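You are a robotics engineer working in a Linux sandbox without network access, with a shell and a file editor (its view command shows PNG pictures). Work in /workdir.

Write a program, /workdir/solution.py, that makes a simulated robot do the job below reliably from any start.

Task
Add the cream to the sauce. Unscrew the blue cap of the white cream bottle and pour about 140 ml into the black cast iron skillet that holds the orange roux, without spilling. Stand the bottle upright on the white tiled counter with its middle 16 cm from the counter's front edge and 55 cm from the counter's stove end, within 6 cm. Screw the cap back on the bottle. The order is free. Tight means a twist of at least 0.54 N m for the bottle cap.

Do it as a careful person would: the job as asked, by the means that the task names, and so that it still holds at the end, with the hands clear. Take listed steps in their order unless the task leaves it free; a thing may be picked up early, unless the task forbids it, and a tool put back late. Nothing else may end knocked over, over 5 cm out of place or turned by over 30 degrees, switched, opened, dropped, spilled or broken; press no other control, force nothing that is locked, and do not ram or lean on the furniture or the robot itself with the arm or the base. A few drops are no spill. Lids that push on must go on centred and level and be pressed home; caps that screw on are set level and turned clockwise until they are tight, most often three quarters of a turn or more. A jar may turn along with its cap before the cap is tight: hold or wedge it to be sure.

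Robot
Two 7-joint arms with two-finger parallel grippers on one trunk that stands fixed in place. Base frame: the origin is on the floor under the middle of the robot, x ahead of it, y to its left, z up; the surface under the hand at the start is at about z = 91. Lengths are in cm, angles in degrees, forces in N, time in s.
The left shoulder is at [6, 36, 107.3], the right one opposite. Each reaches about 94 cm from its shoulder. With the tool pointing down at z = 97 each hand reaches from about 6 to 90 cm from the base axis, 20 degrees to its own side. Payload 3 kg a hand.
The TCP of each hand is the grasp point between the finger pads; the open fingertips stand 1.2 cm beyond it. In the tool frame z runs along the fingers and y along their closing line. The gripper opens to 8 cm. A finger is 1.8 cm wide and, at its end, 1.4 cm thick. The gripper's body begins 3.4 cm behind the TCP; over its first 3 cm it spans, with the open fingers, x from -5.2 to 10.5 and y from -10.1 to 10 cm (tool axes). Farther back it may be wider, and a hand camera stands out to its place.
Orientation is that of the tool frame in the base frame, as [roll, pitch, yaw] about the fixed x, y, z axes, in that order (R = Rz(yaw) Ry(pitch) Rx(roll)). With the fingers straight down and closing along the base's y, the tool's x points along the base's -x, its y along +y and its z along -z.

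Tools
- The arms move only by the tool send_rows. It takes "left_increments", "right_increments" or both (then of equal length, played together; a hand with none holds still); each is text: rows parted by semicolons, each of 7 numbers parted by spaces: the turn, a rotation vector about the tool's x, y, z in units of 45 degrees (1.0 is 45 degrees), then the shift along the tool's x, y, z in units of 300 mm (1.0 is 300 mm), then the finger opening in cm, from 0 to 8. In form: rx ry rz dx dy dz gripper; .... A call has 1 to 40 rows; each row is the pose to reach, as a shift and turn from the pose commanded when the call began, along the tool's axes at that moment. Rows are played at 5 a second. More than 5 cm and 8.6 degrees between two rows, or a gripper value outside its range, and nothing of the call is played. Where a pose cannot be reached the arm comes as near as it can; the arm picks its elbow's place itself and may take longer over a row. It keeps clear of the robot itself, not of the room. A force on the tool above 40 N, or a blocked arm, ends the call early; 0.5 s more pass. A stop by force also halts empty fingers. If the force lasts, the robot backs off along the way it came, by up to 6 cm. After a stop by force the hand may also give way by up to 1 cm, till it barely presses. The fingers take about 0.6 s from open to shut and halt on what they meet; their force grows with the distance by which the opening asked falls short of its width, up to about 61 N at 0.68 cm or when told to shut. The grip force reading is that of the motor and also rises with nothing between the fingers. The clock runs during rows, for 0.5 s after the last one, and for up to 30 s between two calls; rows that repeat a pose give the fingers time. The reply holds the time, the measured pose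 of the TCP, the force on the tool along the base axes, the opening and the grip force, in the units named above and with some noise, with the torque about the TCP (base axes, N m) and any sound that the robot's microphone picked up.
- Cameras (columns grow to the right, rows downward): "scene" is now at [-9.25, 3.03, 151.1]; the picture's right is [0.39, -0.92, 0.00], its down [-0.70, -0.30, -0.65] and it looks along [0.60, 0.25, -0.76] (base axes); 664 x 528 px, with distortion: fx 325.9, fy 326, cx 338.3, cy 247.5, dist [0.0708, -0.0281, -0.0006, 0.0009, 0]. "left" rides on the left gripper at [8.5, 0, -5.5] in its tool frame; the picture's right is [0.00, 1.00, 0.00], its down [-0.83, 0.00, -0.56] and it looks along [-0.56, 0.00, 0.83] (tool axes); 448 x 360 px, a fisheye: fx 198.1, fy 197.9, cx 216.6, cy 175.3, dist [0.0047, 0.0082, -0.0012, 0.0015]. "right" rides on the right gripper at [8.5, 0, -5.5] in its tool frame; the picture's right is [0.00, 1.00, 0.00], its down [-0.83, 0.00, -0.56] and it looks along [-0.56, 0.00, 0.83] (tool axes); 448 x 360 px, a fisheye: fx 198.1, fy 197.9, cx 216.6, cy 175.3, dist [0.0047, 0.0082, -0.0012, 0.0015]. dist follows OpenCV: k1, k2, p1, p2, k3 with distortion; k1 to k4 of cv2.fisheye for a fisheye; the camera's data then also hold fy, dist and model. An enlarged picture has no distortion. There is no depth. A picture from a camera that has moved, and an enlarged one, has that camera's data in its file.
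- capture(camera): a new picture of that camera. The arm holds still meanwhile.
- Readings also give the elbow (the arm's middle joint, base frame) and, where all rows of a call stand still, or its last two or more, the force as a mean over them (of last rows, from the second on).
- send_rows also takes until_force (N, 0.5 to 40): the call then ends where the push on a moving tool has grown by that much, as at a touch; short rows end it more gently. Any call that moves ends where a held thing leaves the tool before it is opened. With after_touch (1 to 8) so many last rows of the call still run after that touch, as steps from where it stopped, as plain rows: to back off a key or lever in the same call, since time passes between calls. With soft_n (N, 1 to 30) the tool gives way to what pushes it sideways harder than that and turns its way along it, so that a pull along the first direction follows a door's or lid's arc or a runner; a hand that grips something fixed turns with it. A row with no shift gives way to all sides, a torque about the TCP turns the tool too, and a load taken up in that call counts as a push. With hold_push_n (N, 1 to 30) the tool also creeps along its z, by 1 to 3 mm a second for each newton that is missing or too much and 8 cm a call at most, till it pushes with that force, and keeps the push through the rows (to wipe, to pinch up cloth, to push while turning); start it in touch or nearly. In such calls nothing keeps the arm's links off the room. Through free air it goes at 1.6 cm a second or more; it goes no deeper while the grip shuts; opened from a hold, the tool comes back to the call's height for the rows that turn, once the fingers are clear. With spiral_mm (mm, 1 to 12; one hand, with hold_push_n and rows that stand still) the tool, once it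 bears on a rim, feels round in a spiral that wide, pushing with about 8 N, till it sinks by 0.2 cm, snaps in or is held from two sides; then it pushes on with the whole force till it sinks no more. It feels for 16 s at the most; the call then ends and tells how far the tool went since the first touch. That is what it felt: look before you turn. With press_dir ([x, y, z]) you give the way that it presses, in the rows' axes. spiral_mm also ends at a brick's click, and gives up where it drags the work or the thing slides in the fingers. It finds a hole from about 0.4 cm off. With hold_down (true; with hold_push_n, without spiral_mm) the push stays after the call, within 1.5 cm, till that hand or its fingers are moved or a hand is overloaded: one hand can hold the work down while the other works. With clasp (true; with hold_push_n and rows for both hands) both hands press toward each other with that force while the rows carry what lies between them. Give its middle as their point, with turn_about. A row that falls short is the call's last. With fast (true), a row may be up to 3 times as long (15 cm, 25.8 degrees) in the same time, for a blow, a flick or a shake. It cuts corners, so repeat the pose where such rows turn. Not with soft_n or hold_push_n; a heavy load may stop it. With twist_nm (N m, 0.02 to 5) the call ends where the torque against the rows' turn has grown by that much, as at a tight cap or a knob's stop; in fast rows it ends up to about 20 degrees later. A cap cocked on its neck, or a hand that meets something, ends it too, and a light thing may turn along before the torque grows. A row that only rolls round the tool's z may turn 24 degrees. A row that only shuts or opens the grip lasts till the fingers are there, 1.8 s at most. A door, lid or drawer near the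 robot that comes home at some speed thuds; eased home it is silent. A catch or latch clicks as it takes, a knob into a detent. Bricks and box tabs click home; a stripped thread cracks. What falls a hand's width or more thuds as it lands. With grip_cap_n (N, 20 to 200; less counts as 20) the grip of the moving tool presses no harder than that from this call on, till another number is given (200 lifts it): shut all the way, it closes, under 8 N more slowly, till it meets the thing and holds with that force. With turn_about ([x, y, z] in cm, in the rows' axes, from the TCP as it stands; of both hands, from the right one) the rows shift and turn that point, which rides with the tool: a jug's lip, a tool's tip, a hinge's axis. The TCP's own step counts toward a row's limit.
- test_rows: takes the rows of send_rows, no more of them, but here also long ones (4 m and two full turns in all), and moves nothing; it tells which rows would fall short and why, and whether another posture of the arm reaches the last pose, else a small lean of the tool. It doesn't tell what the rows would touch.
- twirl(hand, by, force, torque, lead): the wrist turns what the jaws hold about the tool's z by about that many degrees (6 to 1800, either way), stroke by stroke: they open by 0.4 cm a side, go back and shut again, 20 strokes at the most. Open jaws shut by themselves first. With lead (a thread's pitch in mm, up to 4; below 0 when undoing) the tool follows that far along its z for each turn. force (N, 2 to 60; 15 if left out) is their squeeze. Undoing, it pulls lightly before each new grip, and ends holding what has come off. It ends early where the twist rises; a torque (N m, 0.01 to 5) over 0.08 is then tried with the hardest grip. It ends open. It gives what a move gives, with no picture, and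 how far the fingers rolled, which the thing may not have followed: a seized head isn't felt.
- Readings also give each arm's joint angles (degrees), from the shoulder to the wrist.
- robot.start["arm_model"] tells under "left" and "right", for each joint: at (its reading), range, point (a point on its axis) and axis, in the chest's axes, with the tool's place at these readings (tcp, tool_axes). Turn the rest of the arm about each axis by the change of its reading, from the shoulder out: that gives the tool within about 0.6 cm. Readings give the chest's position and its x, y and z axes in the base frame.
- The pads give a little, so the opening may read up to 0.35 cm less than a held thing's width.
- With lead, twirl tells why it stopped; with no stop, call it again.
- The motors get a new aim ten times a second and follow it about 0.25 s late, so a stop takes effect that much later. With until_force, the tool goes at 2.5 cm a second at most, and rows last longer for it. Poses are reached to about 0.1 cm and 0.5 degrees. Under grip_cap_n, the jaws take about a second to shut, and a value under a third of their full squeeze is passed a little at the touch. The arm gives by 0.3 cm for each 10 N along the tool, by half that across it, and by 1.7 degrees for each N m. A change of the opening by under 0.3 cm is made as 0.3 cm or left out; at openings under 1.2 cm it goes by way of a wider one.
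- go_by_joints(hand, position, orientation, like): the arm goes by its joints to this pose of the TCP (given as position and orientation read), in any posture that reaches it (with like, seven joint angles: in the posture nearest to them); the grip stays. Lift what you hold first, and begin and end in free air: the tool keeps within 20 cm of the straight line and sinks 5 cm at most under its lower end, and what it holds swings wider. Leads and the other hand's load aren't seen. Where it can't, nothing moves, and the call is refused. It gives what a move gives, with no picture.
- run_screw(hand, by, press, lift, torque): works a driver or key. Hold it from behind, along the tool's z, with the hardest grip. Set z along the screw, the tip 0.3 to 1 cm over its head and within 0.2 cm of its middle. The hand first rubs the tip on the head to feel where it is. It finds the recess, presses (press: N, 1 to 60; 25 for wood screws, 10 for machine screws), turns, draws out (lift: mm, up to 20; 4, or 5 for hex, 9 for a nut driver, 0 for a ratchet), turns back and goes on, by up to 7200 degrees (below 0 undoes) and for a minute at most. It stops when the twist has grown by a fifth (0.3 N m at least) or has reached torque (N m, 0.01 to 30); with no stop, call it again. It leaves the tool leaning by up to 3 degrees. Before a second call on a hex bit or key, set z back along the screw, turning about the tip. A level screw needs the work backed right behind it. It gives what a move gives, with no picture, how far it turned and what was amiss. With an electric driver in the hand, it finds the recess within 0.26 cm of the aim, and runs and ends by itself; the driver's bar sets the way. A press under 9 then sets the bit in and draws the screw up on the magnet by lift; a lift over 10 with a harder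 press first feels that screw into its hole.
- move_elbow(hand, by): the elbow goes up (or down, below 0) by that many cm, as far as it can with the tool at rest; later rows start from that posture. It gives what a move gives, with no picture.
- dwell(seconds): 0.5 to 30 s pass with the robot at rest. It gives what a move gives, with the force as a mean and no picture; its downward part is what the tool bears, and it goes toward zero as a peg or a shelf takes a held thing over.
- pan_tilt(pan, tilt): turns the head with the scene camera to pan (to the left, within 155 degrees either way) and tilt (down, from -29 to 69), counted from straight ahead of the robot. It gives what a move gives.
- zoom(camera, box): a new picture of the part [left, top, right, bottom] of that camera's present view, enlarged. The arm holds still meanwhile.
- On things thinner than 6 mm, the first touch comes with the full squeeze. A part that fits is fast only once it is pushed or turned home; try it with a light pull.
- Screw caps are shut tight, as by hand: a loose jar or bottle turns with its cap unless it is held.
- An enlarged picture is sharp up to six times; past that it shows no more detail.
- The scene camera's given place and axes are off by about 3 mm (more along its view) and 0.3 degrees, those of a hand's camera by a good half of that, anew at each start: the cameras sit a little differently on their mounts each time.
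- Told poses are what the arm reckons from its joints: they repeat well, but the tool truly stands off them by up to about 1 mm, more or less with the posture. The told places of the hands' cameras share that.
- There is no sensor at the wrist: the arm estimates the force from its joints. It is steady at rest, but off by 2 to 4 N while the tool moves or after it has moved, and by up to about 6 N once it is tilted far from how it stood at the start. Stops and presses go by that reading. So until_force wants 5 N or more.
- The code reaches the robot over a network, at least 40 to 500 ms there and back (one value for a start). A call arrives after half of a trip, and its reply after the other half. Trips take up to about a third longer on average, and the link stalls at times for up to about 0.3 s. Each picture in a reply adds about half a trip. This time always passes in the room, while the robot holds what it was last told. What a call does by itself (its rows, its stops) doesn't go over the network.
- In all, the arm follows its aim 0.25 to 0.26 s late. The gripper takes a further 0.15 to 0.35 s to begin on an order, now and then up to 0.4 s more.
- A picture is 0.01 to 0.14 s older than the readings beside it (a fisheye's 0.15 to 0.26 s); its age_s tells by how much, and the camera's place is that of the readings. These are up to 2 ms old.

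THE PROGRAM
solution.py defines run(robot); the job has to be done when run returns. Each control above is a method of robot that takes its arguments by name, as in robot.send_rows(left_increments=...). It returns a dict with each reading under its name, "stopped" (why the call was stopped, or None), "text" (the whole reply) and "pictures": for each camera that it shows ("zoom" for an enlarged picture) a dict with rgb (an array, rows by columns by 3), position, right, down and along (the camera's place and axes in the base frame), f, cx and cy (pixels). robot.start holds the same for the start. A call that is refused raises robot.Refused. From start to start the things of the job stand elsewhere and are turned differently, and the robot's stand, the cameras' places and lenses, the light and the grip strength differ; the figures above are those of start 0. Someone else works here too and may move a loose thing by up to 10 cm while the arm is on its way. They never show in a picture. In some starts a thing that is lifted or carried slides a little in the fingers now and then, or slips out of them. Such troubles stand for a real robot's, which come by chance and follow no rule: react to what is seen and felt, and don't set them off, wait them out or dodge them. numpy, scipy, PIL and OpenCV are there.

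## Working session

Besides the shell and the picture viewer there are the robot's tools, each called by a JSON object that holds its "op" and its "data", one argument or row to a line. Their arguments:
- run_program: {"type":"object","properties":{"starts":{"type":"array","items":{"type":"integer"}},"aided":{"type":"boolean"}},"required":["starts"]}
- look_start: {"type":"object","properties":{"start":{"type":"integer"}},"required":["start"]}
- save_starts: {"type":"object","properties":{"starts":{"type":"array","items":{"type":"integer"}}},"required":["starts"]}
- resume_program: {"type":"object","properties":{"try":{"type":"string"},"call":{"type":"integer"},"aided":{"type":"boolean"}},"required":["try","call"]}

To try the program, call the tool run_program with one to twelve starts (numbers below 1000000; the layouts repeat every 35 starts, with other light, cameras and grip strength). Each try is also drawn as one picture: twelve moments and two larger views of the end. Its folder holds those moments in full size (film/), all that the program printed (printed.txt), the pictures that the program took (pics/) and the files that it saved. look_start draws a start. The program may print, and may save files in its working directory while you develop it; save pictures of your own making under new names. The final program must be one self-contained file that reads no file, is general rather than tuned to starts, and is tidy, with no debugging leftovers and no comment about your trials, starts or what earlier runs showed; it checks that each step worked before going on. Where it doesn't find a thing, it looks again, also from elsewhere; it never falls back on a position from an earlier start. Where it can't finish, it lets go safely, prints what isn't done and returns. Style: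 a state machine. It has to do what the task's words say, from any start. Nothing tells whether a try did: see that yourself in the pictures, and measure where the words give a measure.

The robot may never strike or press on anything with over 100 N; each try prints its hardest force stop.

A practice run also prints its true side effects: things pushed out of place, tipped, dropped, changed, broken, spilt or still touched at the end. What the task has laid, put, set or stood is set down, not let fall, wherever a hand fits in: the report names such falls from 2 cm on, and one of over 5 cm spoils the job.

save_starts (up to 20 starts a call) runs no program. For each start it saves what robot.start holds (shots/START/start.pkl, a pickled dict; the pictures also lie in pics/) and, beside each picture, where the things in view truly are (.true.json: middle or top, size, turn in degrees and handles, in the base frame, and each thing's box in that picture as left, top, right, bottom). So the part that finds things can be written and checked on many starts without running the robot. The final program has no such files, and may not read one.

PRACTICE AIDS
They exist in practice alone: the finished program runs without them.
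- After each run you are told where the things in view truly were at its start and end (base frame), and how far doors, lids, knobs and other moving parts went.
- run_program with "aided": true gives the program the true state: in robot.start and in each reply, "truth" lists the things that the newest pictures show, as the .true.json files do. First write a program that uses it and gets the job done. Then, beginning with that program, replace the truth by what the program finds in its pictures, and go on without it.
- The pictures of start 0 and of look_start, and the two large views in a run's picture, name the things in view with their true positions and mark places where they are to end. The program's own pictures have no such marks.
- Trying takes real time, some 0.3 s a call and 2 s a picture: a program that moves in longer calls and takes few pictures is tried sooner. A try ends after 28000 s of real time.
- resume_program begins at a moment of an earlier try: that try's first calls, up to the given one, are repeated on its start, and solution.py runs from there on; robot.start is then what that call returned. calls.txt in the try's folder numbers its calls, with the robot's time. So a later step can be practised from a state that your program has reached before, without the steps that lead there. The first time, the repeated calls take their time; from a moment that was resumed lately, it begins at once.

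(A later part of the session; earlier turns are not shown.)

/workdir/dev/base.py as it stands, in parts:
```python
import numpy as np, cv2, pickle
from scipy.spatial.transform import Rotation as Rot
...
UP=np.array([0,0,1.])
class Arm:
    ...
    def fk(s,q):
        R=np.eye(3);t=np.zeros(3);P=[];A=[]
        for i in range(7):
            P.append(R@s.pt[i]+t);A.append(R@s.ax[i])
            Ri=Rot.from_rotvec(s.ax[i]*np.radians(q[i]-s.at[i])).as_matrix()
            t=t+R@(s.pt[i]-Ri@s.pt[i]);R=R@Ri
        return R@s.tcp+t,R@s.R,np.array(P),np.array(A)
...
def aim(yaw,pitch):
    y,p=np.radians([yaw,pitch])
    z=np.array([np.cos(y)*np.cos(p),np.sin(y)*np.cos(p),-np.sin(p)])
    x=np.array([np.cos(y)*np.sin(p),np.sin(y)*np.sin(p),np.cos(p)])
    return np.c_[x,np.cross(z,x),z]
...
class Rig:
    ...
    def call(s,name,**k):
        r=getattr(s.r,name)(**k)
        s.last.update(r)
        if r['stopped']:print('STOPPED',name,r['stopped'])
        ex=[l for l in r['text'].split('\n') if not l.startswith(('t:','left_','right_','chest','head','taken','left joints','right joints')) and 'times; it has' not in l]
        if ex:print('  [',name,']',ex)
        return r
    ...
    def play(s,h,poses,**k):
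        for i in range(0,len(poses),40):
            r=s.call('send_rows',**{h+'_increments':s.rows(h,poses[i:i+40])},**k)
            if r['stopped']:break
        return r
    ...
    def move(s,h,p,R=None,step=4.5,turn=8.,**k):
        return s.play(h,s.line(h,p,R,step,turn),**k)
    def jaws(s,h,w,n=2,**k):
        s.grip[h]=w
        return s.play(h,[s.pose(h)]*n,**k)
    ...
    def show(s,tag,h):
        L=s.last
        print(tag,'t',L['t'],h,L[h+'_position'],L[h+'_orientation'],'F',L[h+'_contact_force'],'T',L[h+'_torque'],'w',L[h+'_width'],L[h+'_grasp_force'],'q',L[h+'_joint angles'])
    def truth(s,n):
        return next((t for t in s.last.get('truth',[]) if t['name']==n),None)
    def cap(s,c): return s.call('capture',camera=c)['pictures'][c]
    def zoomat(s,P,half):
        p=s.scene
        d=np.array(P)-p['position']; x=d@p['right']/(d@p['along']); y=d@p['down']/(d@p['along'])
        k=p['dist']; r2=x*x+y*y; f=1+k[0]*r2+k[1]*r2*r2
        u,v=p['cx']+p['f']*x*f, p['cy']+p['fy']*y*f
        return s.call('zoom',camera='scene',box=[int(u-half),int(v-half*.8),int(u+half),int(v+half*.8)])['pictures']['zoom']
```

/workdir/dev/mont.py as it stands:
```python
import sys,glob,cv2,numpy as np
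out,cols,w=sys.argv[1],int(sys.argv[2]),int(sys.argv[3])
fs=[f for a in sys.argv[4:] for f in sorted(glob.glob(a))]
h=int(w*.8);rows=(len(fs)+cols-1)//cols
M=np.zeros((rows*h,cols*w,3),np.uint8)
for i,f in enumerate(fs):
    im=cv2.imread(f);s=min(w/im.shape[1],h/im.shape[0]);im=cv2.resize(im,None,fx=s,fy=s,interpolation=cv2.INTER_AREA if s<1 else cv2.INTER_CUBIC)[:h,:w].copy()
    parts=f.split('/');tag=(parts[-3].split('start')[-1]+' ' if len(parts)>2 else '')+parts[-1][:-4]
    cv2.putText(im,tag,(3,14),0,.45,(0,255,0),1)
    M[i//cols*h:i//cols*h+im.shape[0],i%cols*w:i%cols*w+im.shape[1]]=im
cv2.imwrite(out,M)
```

View /workdir/tmp/a.png

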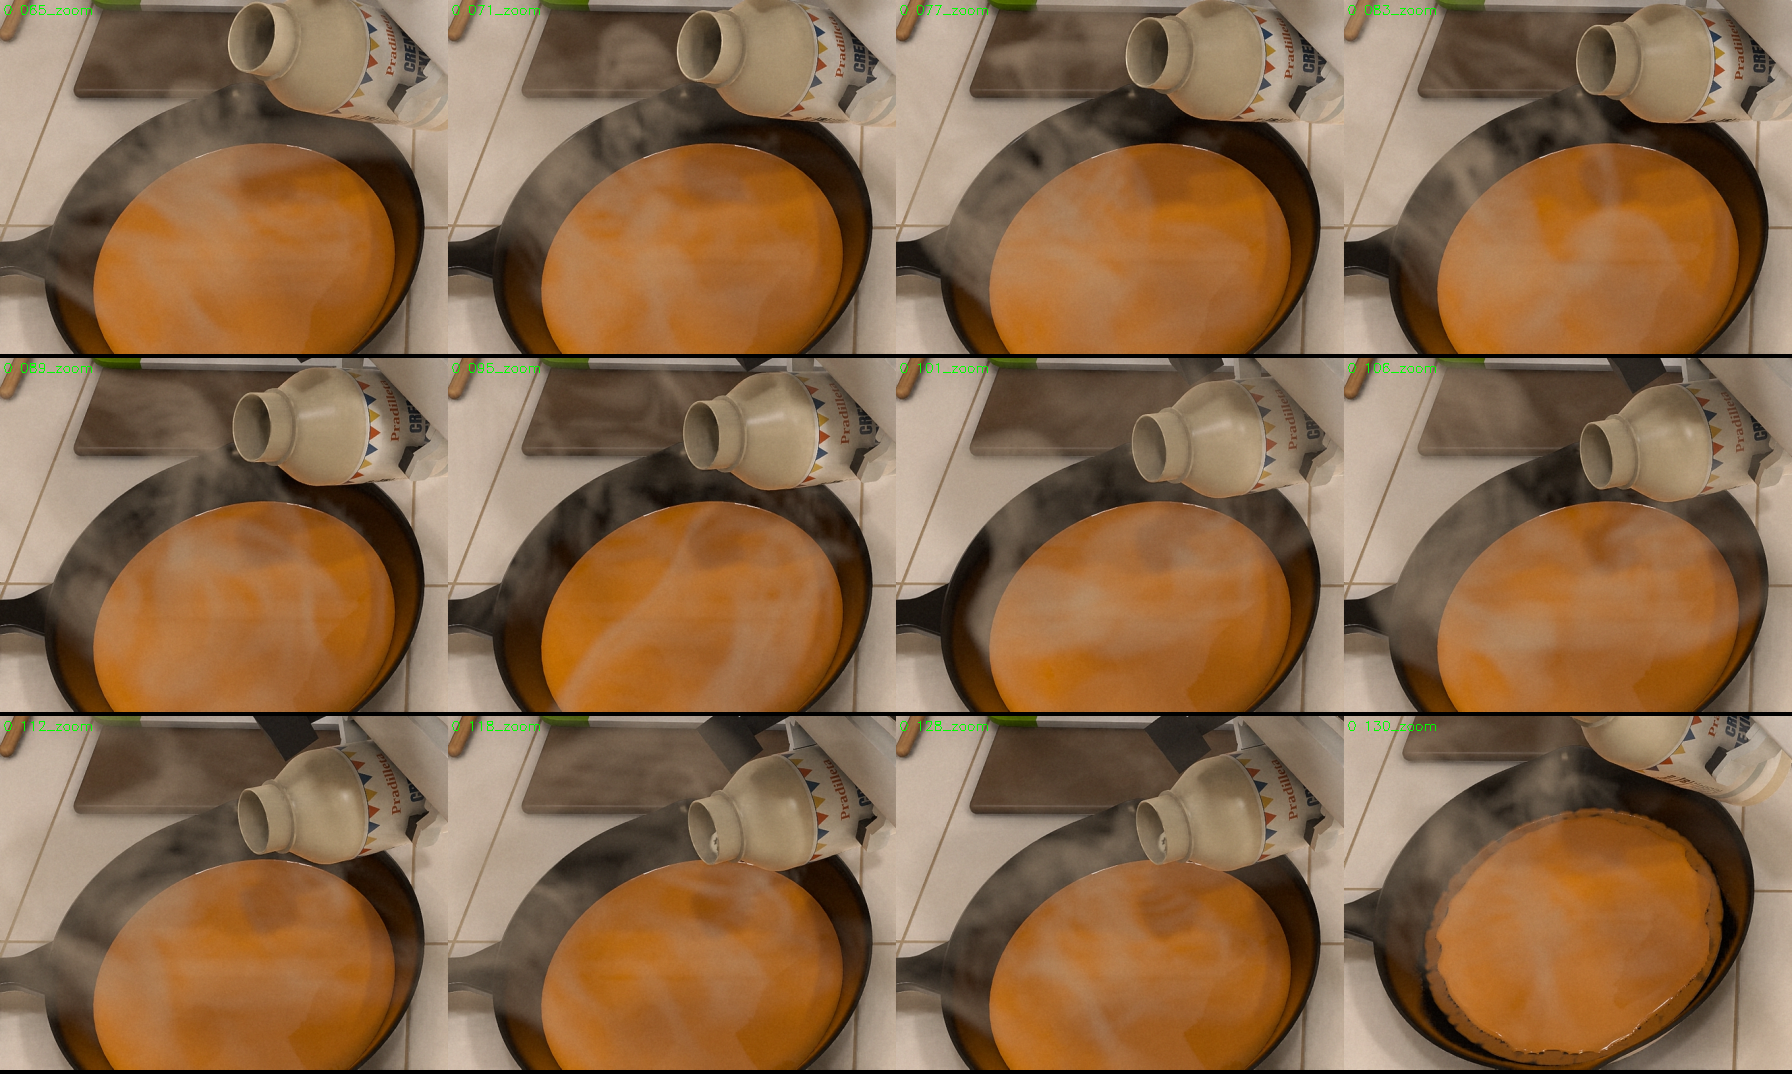

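```bash
cd /workdir/dev; tail -16 ../runs/007_start0/calls.txt | tr '\n' ';'; python3 - <<'EOF'
s=open('base.py').read()
s=s.replace("import numpy as np, cv2, pickle","import numpy as np, cv2, pickle, time")
s=s.replace("        r=getattr(s.r,name)(**k)\n","        w=time.time();r=getattr(s.r,name)(**k);open('wall.txt','a').write('%s %s %.1f %s\\n'%(time.strftime('%X'),name,time.time()-w,r.get('t')))\n")
open('base.py','w').write(s)
EOF
cat > e5.py <<'EOF'
def run(robot):
    g=Rig(robot)
    h='right'
    g.scene=g.cap('scene')
    lip=np.array([18.1-7.96,0,.55+2.0])
    pan=np.array([30.2,14.2,0]);yaw=125;fw=aim(yaw,0)[:,2]
    def pose(t):
        R=aim(yaw,t);a=np.radians(t)
        L=pan-2*fw+UP*(97.5+max(0,18.1*np.cos(a))+1.75*np.sin(a))
        return L-R@lip,R
    for t in [77,79,81,83,85]:
        g.play(h,[pose(t)]);t0=g.last['t'];f=[g.last[h+'_contact_force'][2]]
        for k in range(5):
            r=g.call('dwell',seconds=.5 if k<3 else 1);f.append((round(r['t']-t0,1),r[h+'_mean force'][2]))
            if k in(0,4):g.zoomat(pan+UP*98,70)
        print(t,round(np.degrees(np.arccos(g.pose(h)[1][2,0])),2),t0,f,g.truth('crema bottle')['tilt'],g.last[h+'_joint angles'][6])
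    g.move(h,*pose(40),turn=5);g.zoomat(pan+UP*95,75)
EOF
cat base.py e5.py > ../solution.py
```

```text
91 154.6 s zoom;92 156.4 s dwell;93 158.1 s dwell;94 159.2 s send_rows;95 160.9 s dwell;96 161.1 s zoom;97 162.9 s dwell;98 164.6 s dwell;99 167.3 s dwell;100 170.0 s dwell;101 172.7 s dwell;102 175.3 s dwell;103 178.0 s dwell;104 178.2 s zoom;105 181.2 s send_rows;106 181.4 s zoom;
```

{"op": "resume_program", "data": {
  "try": "007_start0",
  "call": 94,
  "aided": true
}}

```text
start 0: the program ran to its end; ended at 206 s after 43 calls; force stops 0; side effects: crema tipped; crema is still touched; crema/cap is still touched; picture: runs/008_start0/film.png
truly, at the start (base frame, cm): crema bottle middle [87.7, 2.1, 101.2], turned -86.0 degrees; cast iron skillet middle [29.3, 20.7, 93.5], turned 98.0 degrees; front counter top [30.0, -37.0, 91.0], turned -90.0 degrees; sausage slice middle [64.8, 21.2, 94.7], turned -47.0 degrees; sausage slice middle [62.9, 19.9, 94.1], turned -156.0 degrees; sausage slice middle [59.5, 17.6, 93.5], turned -23.0 degrees; sausage slice middle [62.6, 23.6, 93.4], turned 111.0 degrees; sausage slice middle [62.2, 19.5, 93.4], turned 44.0 degrees; sausage slice middle [64.1, 27.1, 93.4], turned -173.0 degrees; sausage slice middle [66.5, 24.1, 94.1], turned 70.0 degrees; sausage half slice middle [61.1, 15.6, 93.4], turned 100.0 degrees; sausage slice middle [65.2, 18.1, 94.2], turned -64.0 degrees; sausage slice middle [67.7, 18.8, 94.9], turned -114.0 degrees; sausage slice middle [63.8, 15.3, 94.1], turned 3.0 degrees; sausage slice middle [65.9, 24.5, 93.4], turned -148.0 degrees; sausage slice middle [67.5, 21.0, 94.2], turned 162.0 degrees
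truly, at the end (base frame, cm): crema bottle middle [35.6, 6.5, 106.8], turned 6.0 degrees; cast iron skillet middle [29.3, 20.7, 93.5], turned 98.0 degrees; front counter top [30.0, -37.0, 91.0], turned -90.0 degrees; bottle cap middle [44.9, 35.0, 127.3], turned 13.0 degrees; sausage half slice middle [60.6, 11.2, 93.5], turned -178.0 degrees; sausage slice middle [59.5, 17.6, 93.5], turned -23.0 degrees; sausage half slice middle [61.1, 15.6, 93.4], turned 100.0 degrees; shrimp piece middle [63.1, -3.1, 93.6], turned -61.0 degrees; prep bowl middle [50.9, -18.5, 93.2], turned -90.0 degrees; top drawer middle [40.6, 18.0, 78.0], slid to 0.0 (shut 0.0, open 47.5); sausage slice middle [63.8, 15.3, 94.1], turned 3.0 degrees; sausage slice middle [62.2, 19.5, 93.4], turned 44.0 degrees; sausage slice middle [64.4, 15.7, 93.5], turned -123.0 degrees; sausage slice middle [62.9, 19.9, 94.1], turned -156.0 degrees; shrimp piece middle [65.9, -2.6, 94.4], turned -104.0 degrees; shrimp piece middle [65.2, -3.8, 93.6], turned -115.0 degrees
truly, parts that move: top drawer slides from 0 (shut) to 475 (open) mm: 0 at the start, 0 to 0 on the way, 0 at the end
77 76.9 160.3 [-4.5, (1.2, -4.42), (2.7, -4.4), (3.9, -4.36), (5.6, -4.33), (7.3, -4.35)] 77 90.9
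79 79.0 168.7 [-3.4, (1.2, -4.06), (2.7, -3.98), (3.9, -3.97), (5.6, -3.98), (7.3, -3.97)] 79 93.4
81 81.1 177.2 [-3.1, (1.2, -3.23), (2.7, -3.1), (3.9, -3.08), (5.6, -3.09), (7.3, -3.09)] 81 95.7
83 83.1 185.7 [-3.9, (1.2, -4.14), (2.6, -4.14), (3.8, -4.16), (5.5, -4.16), (7.2, -4.14)] 83 97.6
85 85.0 194.2 [-3.6, (1.2, -3.63), (2.8, -3.6), (4.0, -3.57), (5.7, -3.55), (7.4, -3.54)] 85 99.6
```

```bash
cd /workdir; head -12 runs/008_start0/wall.txt; tail -3 runs/008_start0/wall.txt;  python3 dev/mont.py tmp/a.png 4 448 $(ls runs/008_start0/pics/*zoom.png | tail -11)
```

```text
02:19:53 capture 6.7 None
02:20:08 send_rows 15.0 160.3
02:20:50 dwell 42.8 161.5
02:21:00 zoom 9.9 None
02:21:37 dwell 36.3 163.0
02:21:47 dwell 10.7 164.2
02:21:52 dwell 4.9 165.9
02:21:58 dwell 5.6 167.6
02:22:04 zoom 6.3 None
02:22:22 send_rows 18.3 168.7
02:23:03 dwell 40.8 169.9
02:23:15 zoom 11.8 None
02:30:47 zoom 2.3 None
02:31:36 send_rows 49.0 205.4
02:31:48 zoom 11.4 None
```

View /workdir/tmp/a.png

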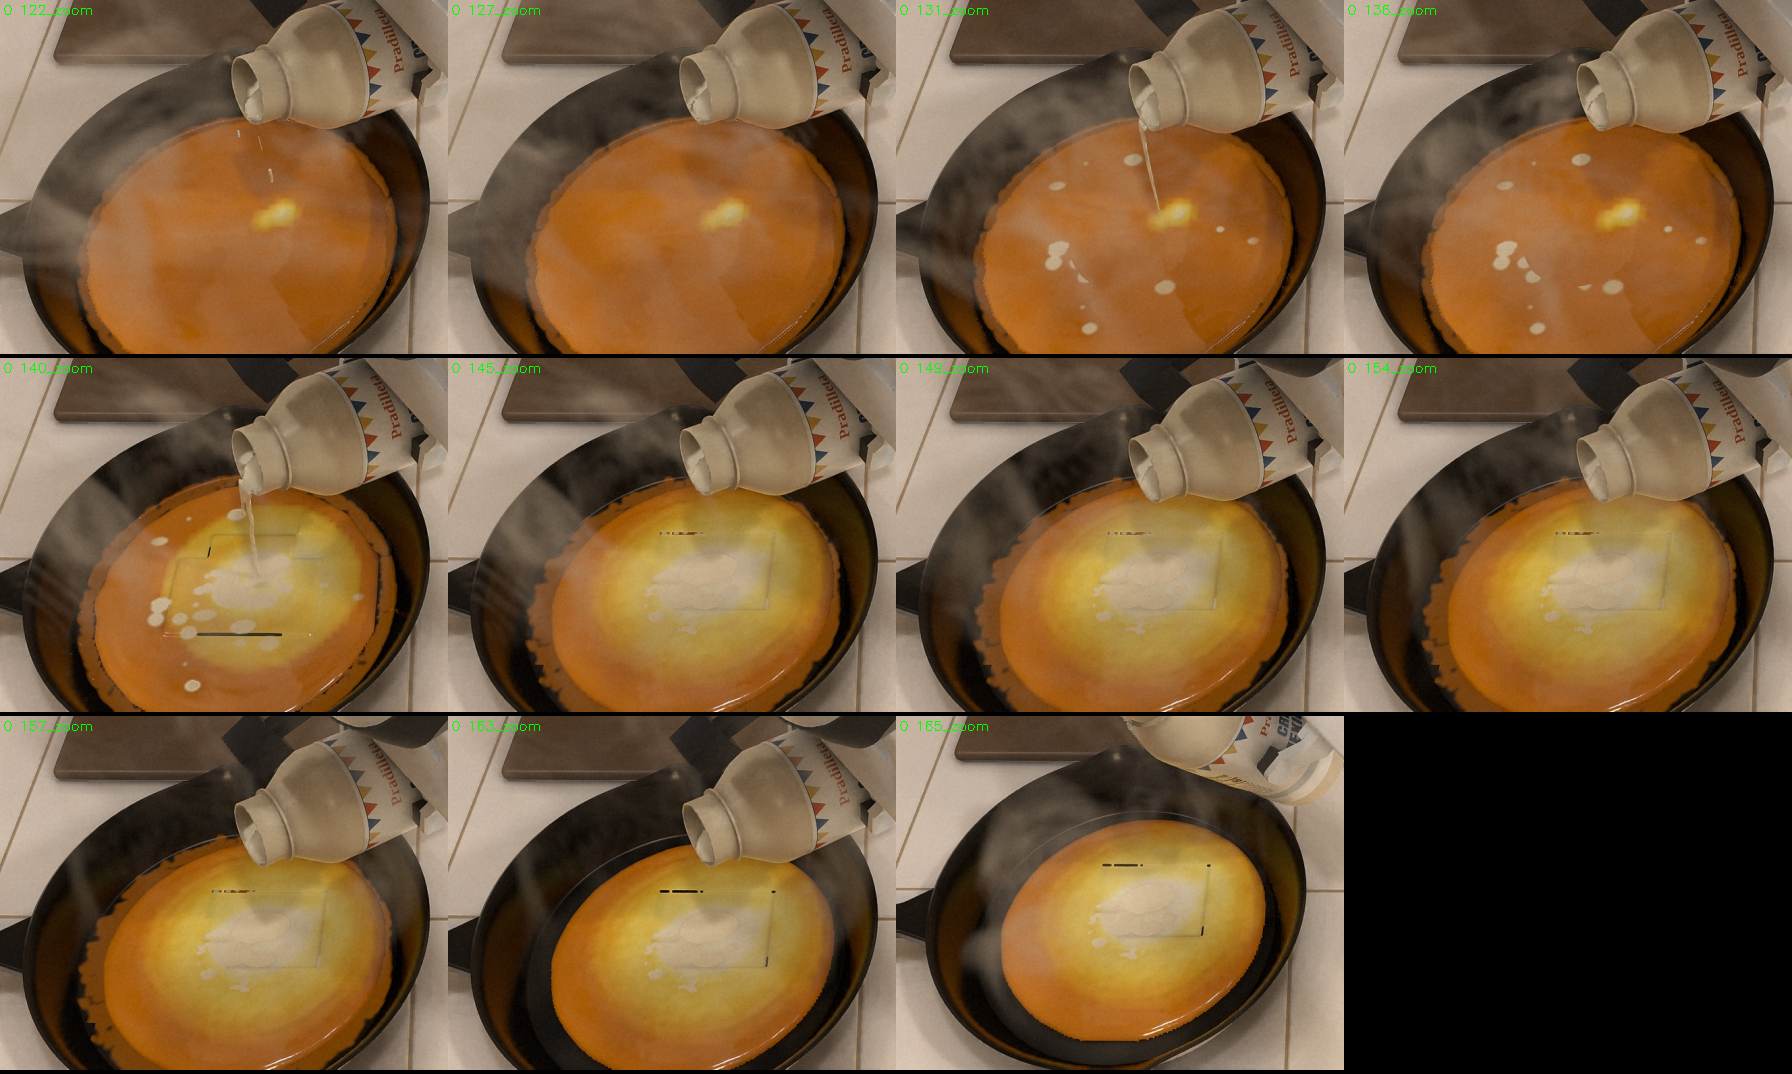

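```bash
cd /workdir/dev; cut -d' ' -f2- ../runs/008_start0/wall.txt | tr '\n' ';'; cat > e6.py <<'EOF'
def run(robot):
    g=Rig(robot)
    h='right'
    p,R=g.pose(h)
    for k in range(6):
        g.play(h,[(p+.3*UP,R)])
        a=g.call('dwell',seconds=1)
        o=g.jaws(h,8,n=1)
        b=g.call('dwell',seconds=1)
        print(k,a['t'],np.array(b[h+'_mean force'])-a[h+'_mean force'],np.array(b[h+'_torque'])-a[h+'_torque'],a[h+'_mean force'],o[h+'_contact_force'],a[h+'_position'],b[h+'_position'],g.truth('crema bottle')['centre'])
        g.play(h,[(p,R)])
        g.jaws(h,0,n=1)
EOF
cat base.py e6.py > ../solution.py
```

```text
capture 6.7 None;send_rows 15.0 160.3;dwell 42.8 161.5;zoom 9.9 None;dwell 36.3 163.0;dwell 10.7 164.2;dwell 4.9 165.9;dwell 5.6 167.6;zoom 6.3 None;send_rows 18.3 168.7;dwell 40.8 169.9;zoom 11.8 None;dwell 40.6 171.4;dwell 8.3 172.6;dwell 5.4 174.3;dwell 5.5 176.0;zoom 5.8 None;send_rows 21.7 177.2;dwell 95.1 178.4;zoom 19.6 None;dwell 99.6 179.9;dwell 23.6 181.1;dwell 7.3 182.8;dwell 6.7 184.5;zoom 4.1 None;send_rows 4.4 185.7;dwell 6.3 186.9;zoom 8.7 None;dwell 5.8 188.3;dwell 5.8 189.5;dwell 8.5 191.2;dwell 9.4 192.9;zoom 5.7 None;send_rows 6.4 194.2;dwell 6.5 195.4;zoom 6.9 None;dwell 7.4 197.0;dwell 8.1 198.2;dwell 9.2 199.9;dwell 7.8 201.6;zoom 2.3 None;send_rows 49.0 205.4;zoom 11.4 None;
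```

{"op": "resume_program", "data": {
  "try": "005_start0",
  "call": 44,
  "aided": true
}}

```text
start 0: the program ran to its end; ended at 142 s after 36 calls; force stops 0; side effects: crema is still touched; crema/cap is still touched; picture: runs/009_start0/film.png
truly, at the start (base frame, cm): crema bottle middle [87.7, 2.1, 101.2], turned -86.0 degrees; cast iron skillet middle [29.3, 20.7, 93.5], turned 98.0 degrees; front counter top [30.0, -37.0, 91.0], turned -90.0 degrees; sausage slice middle [64.8, 21.2, 94.7], turned -47.0 degrees; sausage slice middle [62.9, 19.9, 94.1], turned -156.0 degrees; sausage slice middle [59.5, 17.6, 93.5], turned -23.0 degrees; sausage slice middle [62.6, 23.6, 93.4], turned 111.0 degrees; sausage slice middle [62.2, 19.5, 93.4], turned 44.0 degrees; sausage slice middle [64.1, 27.1, 93.4], turned -173.0 degrees; sausage slice middle [66.5, 24.1, 94.1], turned 70.0 degrees; sausage half slice middle [61.1, 15.6, 93.4], turned 100.0 degrees; sausage slice middle [65.2, 18.1, 94.2], turned -64.0 degrees; sausage slice middle [67.7, 18.8, 94.9], turned -114.0 degrees; sausage slice middle [63.8, 15.3, 94.1], turned 3.0 degrees; sausage slice middle [65.9, 24.5, 93.4], turned -148.0 degrees; sausage slice middle [67.5, 21.0, 94.2], turned 162.0 degrees
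truly, at the end (base frame, cm): crema bottle middle [31.2, -10.4, 100.0], turned -26.0 degrees; cast iron skillet middle [29.3, 20.7, 93.5], turned 98.0 degrees; front counter top [30.0, -37.0, 91.0], turned -90.0 degrees; bottle cap middle [49.2, 9.6, 121.6], turned 13.0 degrees; prep bowl middle [50.9, -18.5, 93.2], turned -90.0 degrees; garlic clove middle [49.3, -33.8, 91.9], turned -120.0 degrees; prep bowl middle [50.5, -34.2, 93.2], turned -60.0 degrees; sausage half slice middle [60.6, 11.2, 93.5], turned -178.0 degrees; garlic clove middle [51.4, -33.4, 91.9], turned 120.0 degrees; sausage slice middle [59.5, 17.6, 93.5], turned -23.0 degrees; garlic clove middle [50.7, -35.4, 91.9], turned 0.0 degrees; sausage half slice middle [61.1, 15.6, 93.4], turned 100.0 degrees; sausage half slice middle [62.7, 10.4, 93.5], turned 178.0 degrees; shrimp piece middle [62.0, 4.5, 93.6], turned 179.0 degrees; shrimp piece middle [64.1, 3.8, 94.4], turned -86.0 degrees; sausage slice middle [63.8, 15.3, 94.1], turned 3.0 degrees
0 95.0 [ 0.96 -1.74  3.1 ] [ 0.07 -0.01  0.14] [0.22, 4.38, -3.87] [1.3, 2.7, -0.8] [31.33, -10.93, 99.21] [31.35, -10.94, 99.28] [31.2, -10.5, 100.0]
1 103.1 [1.26 1.33 2.67] [ 0.09 -0.06  0.13] [-0.76, 2.21, -4.5] [0.5, 3.6, -1.8] [31.29, -10.94, 99.2] [31.32, -10.95, 99.24] [31.2, -10.4, 100.0]
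2 111.5 [-0.52 -1.32  3.28] [ 0.11  0.   -0.15] [0.5, 4.23, -4.33] [-0.1, 2.8, -1.1] [31.33, -10.95, 99.2] [31.34, -10.97, 99.32] [31.2, -10.4, 100.0]
3 119.6 [0.35 0.98 4.48] [0.   0.07 0.06] [-0.4, 2.98, -5.04] [-0.1, 4.0, -0.6] [31.32, -10.97, 99.17] [31.32, -10.97, 99.29] [31.2, -10.5, 100.0]
4 127.9 [-0.19  0.08  3.82] [ 0.07 -0.03 -0.03] [0.34, 2.75, -5.1] [0.2, 2.9, -1.3] [31.33, -10.96, 99.21] [31.33, -10.98, 99.25] [31.2, -10.4, 100.0]
5 136.2 [0.06 1.24 4.41] [0.02 0.   0.04] [-0.5, 1.82, -5.75] [-0.5, 3.0, -1.3] [31.34, -10.87, 99.2] [31.34, -10.87, 99.2] [31.2, -10.4, 100.0]
```

```bash
cd /workdir; head -8 runs/009_start0/wall.txt; tail -1 runs/009_start0/wall.txt
```

```text
02:34:11 send_rows 2.3 93.3
02:34:14 dwell 3.0 95.0
02:34:17 send_rows 2.4 96.1
02:34:23 dwell 5.9 97.8
02:34:24 send_rows 1.5 98.7
02:34:28 send_rows 3.6 100.5
02:34:30 send_rows 2.2 101.4
02:34:37 dwell 6.5 103.1
02:36:13 send_rows 3.3 142.0
```

```bash
cd /workdir/dev; cat > t3.py <<'EOF'
from base import *
import re
st=pickle.load(open('../shots/0/start.pkl','rb'))
A=Arm(st,'right')
W=[];T=[]
for l in open('../runs/006_start0/printed.txt'):
    v=[np.array(eval(x)) for x in re.findall(r'\[.*?\]',l)]
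    p,R,P,ax=A.fk(v[2])
    J=np.r_[np.cross(ax,p-P).T/100,ax.T]
    w=np.r_[v[0],v[1]]
    print(l[:10],J.T@w,p)
    if l[:4] not in('tilt','rest'):W.append(w);T.append(J.T@w);J0=J
W=np.array(W);T=np.array(T)
print(J0[2]);print(W.std(0),T.std(0));print(np.corrcoef(T.T));C=np.cov(W.T);print('best sigma',np.linalg.inv(C)[2,2]**-.5)
EOF
python3 t3.py
```

```text
from above [ 0.68  0.94  1.04  0.71 -0.52 -0.75 -0.26] [ 34.33 -10.9  108.94]
from below [ 0.84  1.23  1.18  1.24 -0.54 -0.65 -0.21] [ 34.3  -10.91 108.89]
from above [ 0.86  1.03  1.15  1.41 -0.5  -0.55 -0.25] [ 34.32 -10.92 108.93]
from below [ 0.52  1.4   0.95  1.38 -0.68 -0.91 -0.33] [ 34.34 -10.93 108.97]
from above [ 0.51  1.2   0.86  0.66 -0.38 -0.79 -0.21] [ 34.32 -10.98 108.95]
from below [ 0.39  1.74  0.81  1.6  -0.56 -1.02 -0.25] [ 34.3  -10.89 108.87]
from above [ 1.04  1.32  1.37  1.5  -0.54 -0.63 -0.35] [ 34.41 -10.94 109.01]
from below [ 0.85  1.8   1.23  2.22 -0.74 -0.76 -0.28] [ 34.27 -10.97 108.91]
tilt 136.6 [ 0.19  1.36  0.85  1.96 -0.56 -0.3  -0.05] [ 34.42 -10.95 108.97]
untilt 141 [ 0.84  1.18  1.18  0.91 -0.48 -0.69 -0.33] [ 34.3  -10.93 108.96]
from above [ 0.65  0.53  0.93  0.26 -0.33 -0.6  -0.33] [ 34.4  -11.   108.98]
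from below [ 0.63  1.6   1.01  1.35 -0.48 -0.89 -0.18] [ 34.37 -10.91 108.86]
tilt 155.8 [-0.05  1.41  0.5   2.12 -0.39 -0.28 -0.04] [ 34.32 -10.95 108.98]
untilt 160 [ 0.33  1.68  0.71  1.87 -0.69 -0.87 -0.28] [ 34.26 -10.93 108.87]
from above [ 0.45  0.96  0.76  0.6  -0.35 -0.76 -0.33] [ 34.34 -11.   108.95]
from below [ 0.13  1.51  0.52  1.15 -0.51 -1.   -0.25] [ 34.25 -10.93 108.9 ]
rest 175.6 [ 0.13  1.49  0.53  1.13 -0.52 -0.99 -0.26] [ 34.25 -10.93 108.9 ]
rest 181.2 [ 0.11  1.5   0.51  1.14 -0.51 -1.   -0.25] [ 34.25 -10.93 108.9 ]
rest 186.9 [ 0.11  1.5   0.5   1.13 -0.51 -1.   -0.25] [ 34.25 -10.93 108.9 ]
creep 190. [ 0.23  1.71  0.65  1.29 -0.49 -1.05 -0.25] [ 34.3  -10.99 109.28]
creep 194. [ 0.56  1.42  0.91  1.53 -0.5  -0.8  -0.25] [ 34.3  -10.93 109.5 ]
creep 197. [ 0.51  1.22  0.9   1.43 -0.57 -0.78 -0.3 ] [ 34.39 -10.96 109.89]
creep 201. [ 0.22  1.75  0.67  1.53 -0.63 -1.   -0.31] [ 34.3  -11.01 110.05]
creep 204. [ 0.54  1.79  0.98  1.86 -0.69 -0.88 -0.27] [ 34.36 -10.89 110.5 ]
[ 0.   -0.34 -0.07 -0.38  0.14  0.15  0.  ]
[0.81 0.64 1.   0.1  0.05 0.1 ] [0.24 0.34 0.22 0.47 0.11 0.14 0.05]
[[ 1.   -0.37  0.98  0.    0.03  0.84 -0.12]
 [-0.37  1.   -0.24  0.83 -0.71 -0.73  0.26]
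 [ 0.98 -0.24  1.    0.13 -0.11  0.74 -0.1 ]
 [ 0.    0.83  0.13  1.   -0.87 -0.31  0.11]
 [ 0.03 -0.71 -0.11 -0.87  1.    0.32  0.08]
 [ 0.84 -0.73  0.74 -0.31  0.32  1.   -0.21]
 [-0.12  0.26 -0.1   0.11  0.08 -0.21  1.  ]]
best sigma 0.4094720290262071
```

```bash
cd /workdir/dev; cat >> base.py <<'EOF'
def project(p,P):
    d=np.atleast_2d(P)-np.array(p['position']);x,y,z=d@p['right'],d@p['down'],d@p['along']
    k=p.get('dist');m=p.get('model')
    if m=='fisheye':
        r=np.hypot(x,y)+1e-12;t=np.arctan2(r,z);s=t*(1+k[0]*t**2+k[1]*t**4+k[2]*t**6+k[3]*t**8)/r;x,y=x*s,y*s
    else:
        x,y=x/z,y/z
        if m:
            r2=x*x+y*y;s=1+k[0]*r2+k[1]*r2**2+k[4]*r2**3
            x,y=x*s+2*k[2]*x*y+k[3]*(r2+2*x*x),y*s+k[2]*(r2+2*y*y)+2*k[3]*x*y
    return np.c_[p['cx']+p['f']*x,p['cy']+p.get('fy',p['f'])*y]
def handcam(g,h):
    p,R=g.pose(h)
    return dict(position=p+R@[8.5,0,-5.5],right=R@[0,1,0],down=R@[-.8255,0,-.5645],along=R@[-.5645,0,.8255],f=198.1,fy=197.9,cx=216.6,cy=175.3,dist=[.0047,.0082,-.0012,.0015],model='fisheye')
def hzoom(g,h,P,rad):
    c=handcam(g,h);u,v=project(c,P)[0];half=rad/np.linalg.norm(P-c['position'])*c['f']
    return g.call('zoom',camera=h,box=[int(u-half*1.25),max(0,int(v-half)),int(u+half*1.25),int(v+half)])['pictures']['zoom']
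EOF
cat > e7.py <<'EOF'
def run(robot):
    g=Rig(robot)
    h='left'
    p,R=g.pose('right');mouth=p+.55*R[:,2];mouth[2]=109.1
    D=aim(190,90)
    for ht,ang in [(10,30),(10,22),(10,15),(10,8),(5,20)]:
        cam=mouth+ht*UP+D[:,0]*ht*np.tan(np.radians(ang))
        if ht==5:
            D=aim(190,110)
            g.move(h,cam-D@[8.5,0,-5.5]+4*UP,D)
        g.move(h,cam-D@[8.5,0,-5.5],D);g.show('look',h)
        hzoom(g,h,mouth,2.8)
    g.cap(h)
EOF
cat base.py e7.py > ../solution.py
```

```text
(no output)
```

{"op": "resume_program", "data": {
  "try": "005_start0",
  "call": 44,
  "aided": true
}}

```text
start 0: the program ran to its end; ended at 102 s after 12 calls; force stops 0; side effects: crema is still touched; crema/cap is still touched; picture: runs/010_start0/film.png
truly, at the start (base frame, cm): crema bottle middle [87.7, 2.1, 101.2], turned -86.0 degrees; cast iron skillet middle [29.3, 20.7, 93.5], turned 98.0 degrees; front counter top [30.0, -37.0, 91.0], turned -90.0 degrees; sausage slice middle [64.8, 21.2, 94.7], turned -47.0 degrees; sausage slice middle [62.9, 19.9, 94.1], turned -156.0 degrees; sausage slice middle [59.5, 17.6, 93.5], turned -23.0 degrees; sausage slice middle [62.6, 23.6, 93.4], turned 111.0 degrees; sausage slice middle [62.2, 19.5, 93.4], turned 44.0 degrees; sausage slice middle [64.1, 27.1, 93.4], turned -173.0 degrees; sausage slice middle [66.5, 24.1, 94.1], turned 70.0 degrees; sausage half slice middle [61.1, 15.6, 93.4], turned 100.0 degrees; sausage slice middle [65.2, 18.1, 94.2], turned -64.0 degrees; sausage slice middle [67.7, 18.8, 94.9], turned -114.0 degrees; sausage slice middle [63.8, 15.3, 94.1], turned 3.0 degrees; sausage slice middle [65.9, 24.5, 93.4], turned -148.0 degrees; sausage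 slice middle [67.5, 21.0, 94.2], turned 162.0 degrees
truly, at the end (base frame, cm): crema bottle middle [31.2, -10.4, 100.1], turned -25.0 degrees; cast iron skillet middle [29.3, 20.7, 93.5], turned 98.0 degrees; front counter top [30.0, -37.0, 91.0], turned -90.0 degrees; bottle cap middle [39.5, -9.0, 110.9], turned -17.0 degrees; prep bowl middle [50.9, -18.5, 93.2], turned -90.0 degrees; garlic clove middle [49.3, -33.8, 91.9], turned -120.0 degrees; prep bowl middle [50.5, -34.2, 93.2], turned -60.0 degrees; shrimp piece middle [63.1, -3.1, 93.6], turned -61.0 degrees; shrimp piece middle [62.4, -0.8, 93.5], turned -102.0 degrees; garlic clove middle [51.4, -33.4, 91.9], turned 120.0 degrees; shrimp piece middle [63.6, -0.8, 94.5], turned -121.0 degrees; garlic clove middle [50.7, -35.4, 91.9], turned 0.0 degrees; shrimp piece middle [63.3, 1.1, 93.6], turned 176.0 degrees; shrimp piece middle [62.8, 2.8, 93.5], turned 176.0 degrees; shrimp piece middle [65.2, -3.8, 93.6], turned -115.0 degrees; shrimp piece middle [62.0, 4.5, 93.6], turned 179.0 degrees
look t 94.9 left [33.87, -9.97, 113.54] [179.8, 0.3, -169.8] F [0.5, -0.6, 1.6] T [0.28, 0.14, 0.07] w 4.66 30.9 q [23.2, -4.8, 34.6, 113.6, 2.5, 70.4, 67.0]
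look t 96.1 left [35.62, -9.69, 113.58] [-179.8, -0.3, -169.8] F [-1.4, -1.3, 1.0] T [0.27, -0.12, 0.03] w 4.66 31.1 q [22.4, -3.4, 33.7, 112.3, 2.4, 70.5, 65.5]
look t 97.3 left [37.05, -9.4, 113.61] [-179.8, 0.0, -170.3] F [-1.6, -0.9, 0.5] T [0.1, -0.02, 0.09] w 4.66 31.2 q [21.9, -2.3, 33.2, 111.2, 1.5, 70.6, 64.2]
look t 98.5 left [38.19, -9.13, 113.61] [179.7, 0.1, -169.8] F [-0.5, -1.1, 2.5] T [0.34, 0.01, 0.1] w 4.66 30.6 q [21.5, -1.1, 32.9, 109.8, 0.4, 71.3, 64.4]
look t 101.6 left [39.16, -8.98, 111.83] [-179.9, 20.0, -170.0] F [-1.6, 0.4, 1.0] T [0.21, 0.07, 0.02] w 4.66 29.2 q [22.1, -4.8, 35.6, 118.9, -18.5, 58.4, 76.6]
```

```bash
cd /workdir; python3 dev/mont.py tmp/a.png 3 448 $(ls runs/010_start0/pics/*.png | tail -6)
```

```text
(no output)
```

View /workdir/tmp/a.png

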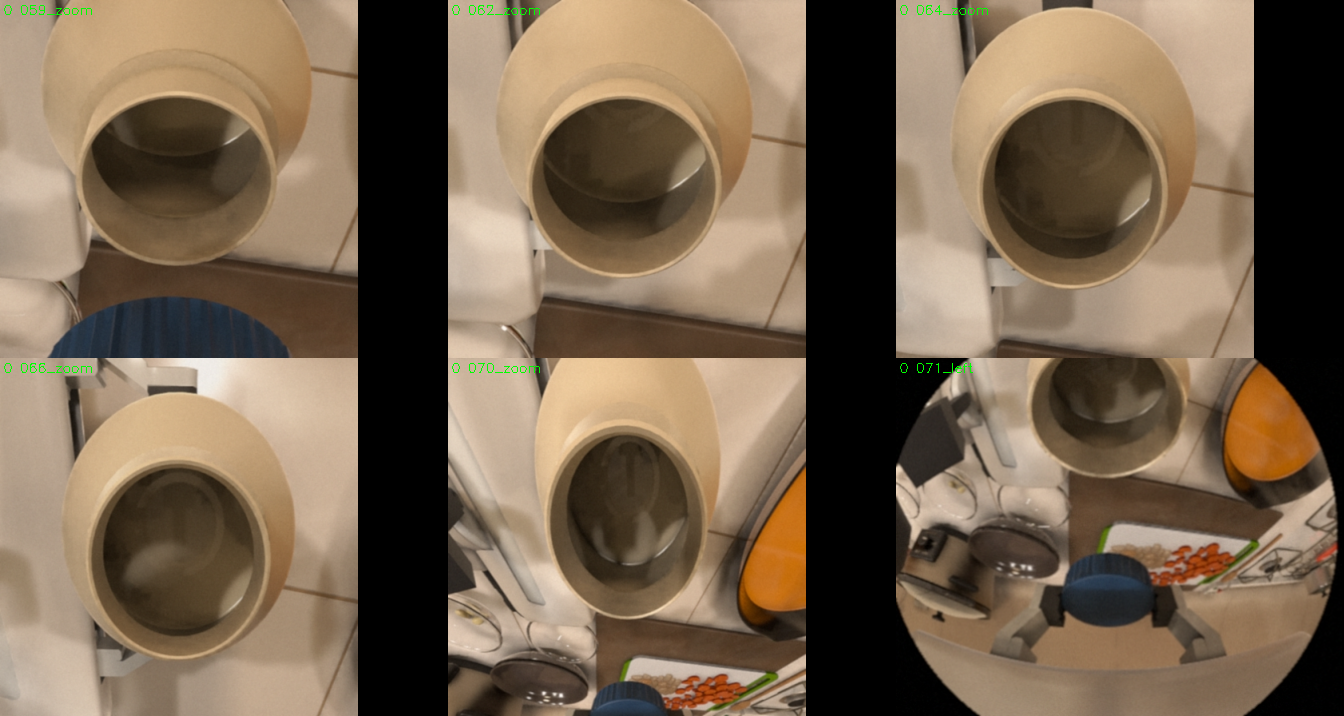

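```bash
cd /workdir/dev; cat > vis.py <<'EOF'
from base import *
import json,glob
from scipy import ndimage as ndi
from scipy.optimize import least_squares
def load(f):
    p=json.load(open(f[:-4]+'.json'))
    for k in('position','right','down','along'):p[k]=np.array(p[k])
    p['rgb']=cv2.imread(f)[:,:,::-1].copy();return p
def samp(im,uv):
    return ndi.map_coordinates(im,[uv[:,1],uv[:,0]],order=1,mode='nearest')
def ortho(p,c,half,res):
    a=np.arange(-half,half,res);X,Y=np.meshgrid(-a,-a,indexing='ij')
    uv=project(p,np.c_[X.ravel()+c[0],Y.ravel()+c[1],np.full(X.size,c[2])]).astype(np.float32).reshape(*X.shape,2)
    return cv2.remap(p['rgb'],uv[...,0],uv[...,1],cv2.INTER_LINEAR)
EOF
cat > t4.py <<'EOF'
from vis import *
ps=[load(f'../runs/010_start0/pics/0{n}_zoom.png') for n in(59,62,64,66)]
print({k:v for k,v in ps[0].items() if k!='rgb'})
# inner rim edge per view
c=np.array([31.2,-10.4,109.1]);rays=[]
for p in ps:
    G=p['rgb'].astype(float).mean(2)
    A=np.radians(np.arange(0,360,5));r=np.arange(1.6,2.3,.01)
    P=c+r[None,:,None]*np.c_[np.cos(A),np.sin(A),0*A][:,None,:]
    S=samp(G,project(p,P.reshape(-1,3))).reshape(len(A),-1)
    D=ndi.gaussian_filter1d(np.log(S+5),2,axis=1,order=1);Q=P[np.arange(len(A)),D.argmax(1)]
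    f=least_squares(lambda x:np.hypot(*(Q[:,:2]-x[:2]).T)-x[2],[*c[:2],1.9],loss='cauchy',f_scale=.02);print(f.x.round(3).tolist(),np.median(abs(f.fun)))
    rays.append((p['position'],Q-p['position']));p['c']=np.array([*f.x[:2],109.1])
def res(x): return np.concatenate([np.hypot(*((o+d*((x[2]-o[2])/d[:,2:]))[:,:2]-x[:2]).T)-x[3] for o,d in rays])
f=least_squares(res,[*c,1.9],loss='cauchy',f_scale=.02);print('joint',f.x.round(3).tolist());c=f.x[:3]
out=[]
for Rin in(3.5,3.65):
  row=[]
  for p in ps[:3]:
    A=np.radians(np.arange(-60,80,.5));z=np.arange(4,13,.025)
    P=c+np.stack(np.broadcast_arrays(Rin*np.cos(A)[None],Rin*np.sin(A)[None],-z[:,None]),-1)
    uv=project(p,P.reshape(-1,3)).astype(np.float32).reshape(len(z),len(A),2)
    im=cv2.remap(p['rgb'],uv[...,0],uv[...,1],cv2.INTER_LINEAR);row.append(np.clip(im*2.,0,255))
    pr=im[:,90:190].astype(float).mean((1,2));d=ndi.gaussian_filter1d(pr,2,order=1);m=(z>6.8)&(z<9);print(Rin,z[m][d[m].argmax()])
  out.append(np.hstack(row))
cv2.imwrite('../tmp/a.png',np.hstack(out)[:,:,::-1])
EOF
python3 t4.py
```

```text
{'position': array([ 25.51, -11.57, 118.97]), 'right': array([-0.18,  0.98,  0.  ]), 'down': array([0.81, 0.14, 0.57]), 'along': array([ 0.56,  0.1 , -0.82]), 'f': 686.7, 'cx': 224.3, 'cy': 278.4, 'age_s': 0.195}
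[31.343, -10.555, 1.97] 0.003927896922311658
[31.305, -10.511, 1.96] 0.003098330111229508
[31.321, -10.556, 1.954] 0.0038787756918626792
[31.348, -10.511, 1.928] 0.021028013877201657
joint [31.308, -10.545, 109.142, 1.951]
3.5 8.000000000000057
3.5 7.950000000000056
3.5 7.850000000000055
3.65 8.300000000000061
3.65 8.300000000000061
3.65 8.300000000000061[ WARN:0@0.837] global loadsave.cpp:1063 imwrite_ Unsupported depth image for selected encoder is fallbacked to CV_8U.
```

View /workdir/tmp/a.png

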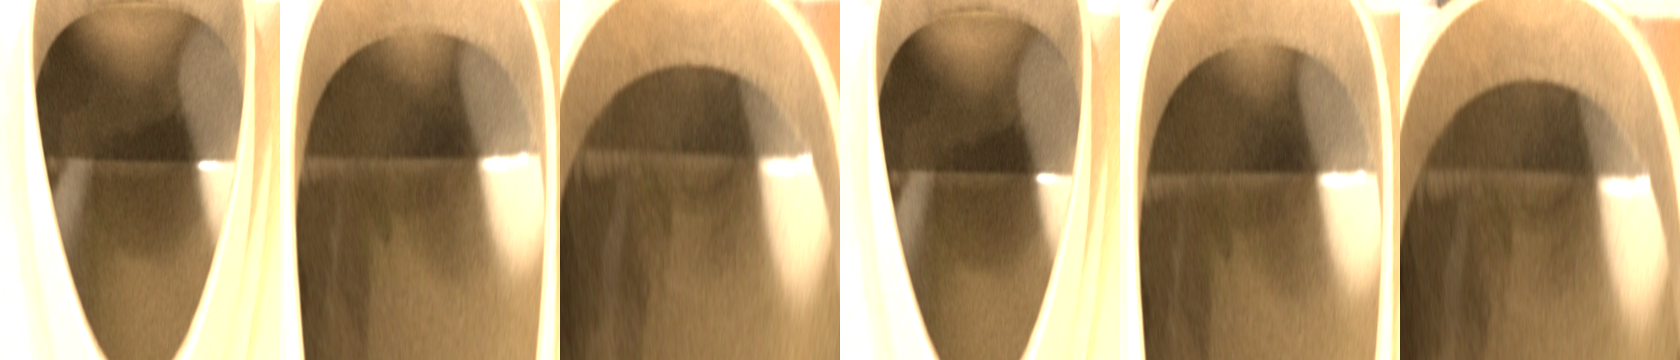

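```bash
cd /workdir/dev; cat > e8.py <<'EOF'
def run(robot):
    g=Rig(robot)
    h='right'
    p,R=g.pose('left');g.move('left',[45,35,128],aim(190,90))
    g.scene=g.cap('scene')
    p,R=g.pose(h)
    lip=np.array([18.1-7.96,0,.55+2.0])
    pan=np.array([30.2,14.2,0]);yaw=125;fw=aim(yaw,0)[:,2]
    def pose(t):
        R=aim(yaw,t);a=np.radians(t)
        L=pan-2*fw+UP*(97.5+18.1*np.cos(a)+1.75*np.sin(a))
        return L-R@lip,R
    g.move(h,p+8*UP,R)
    g.move(h,*pose(45),step=3,turn=6);g.show('45',h)
    g.play(h,[pose(t) for t in np.arange(47,81.1,2)]);t0=g.last['t'];g.show('81',h)
    for k in range(10):
        if k in(0,1,2,3,5,9):g.zoomat(pan+UP*98,70)
        r=g.call('pan_tilt',pan=0,tilt=45);print(round(r['t']-t0,1),r[h+'_contact_force'],r[h+'_torque'])
    g.move(h,*pose(40),turn=8);g.zoomat(pan+UP*100,75)
    g.move(h,p+8*UP,R)
    g.move(h,p,R,step=3)
    h='left'
    p,R=g.pose('right');mouth=p+.55*R[:,2];mouth[2]=109.1
    D=aim(190,90)
    for ht,ang in [(10,22),(10,15),(10,10)]:
        cam=mouth+ht*UP+D[:,0]*ht*np.tan(np.radians(ang))
        g.move(h,cam-D@[8.5,0,-5.5],D);g.show('look',h)
        hzoom(g,h,mouth,2.4)
    g.call('dwell',seconds=8);hzoom(g,h,mouth,2.4)
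EOF
cat base.py e8.py > ../solution.py
```

```text
(no output)
```

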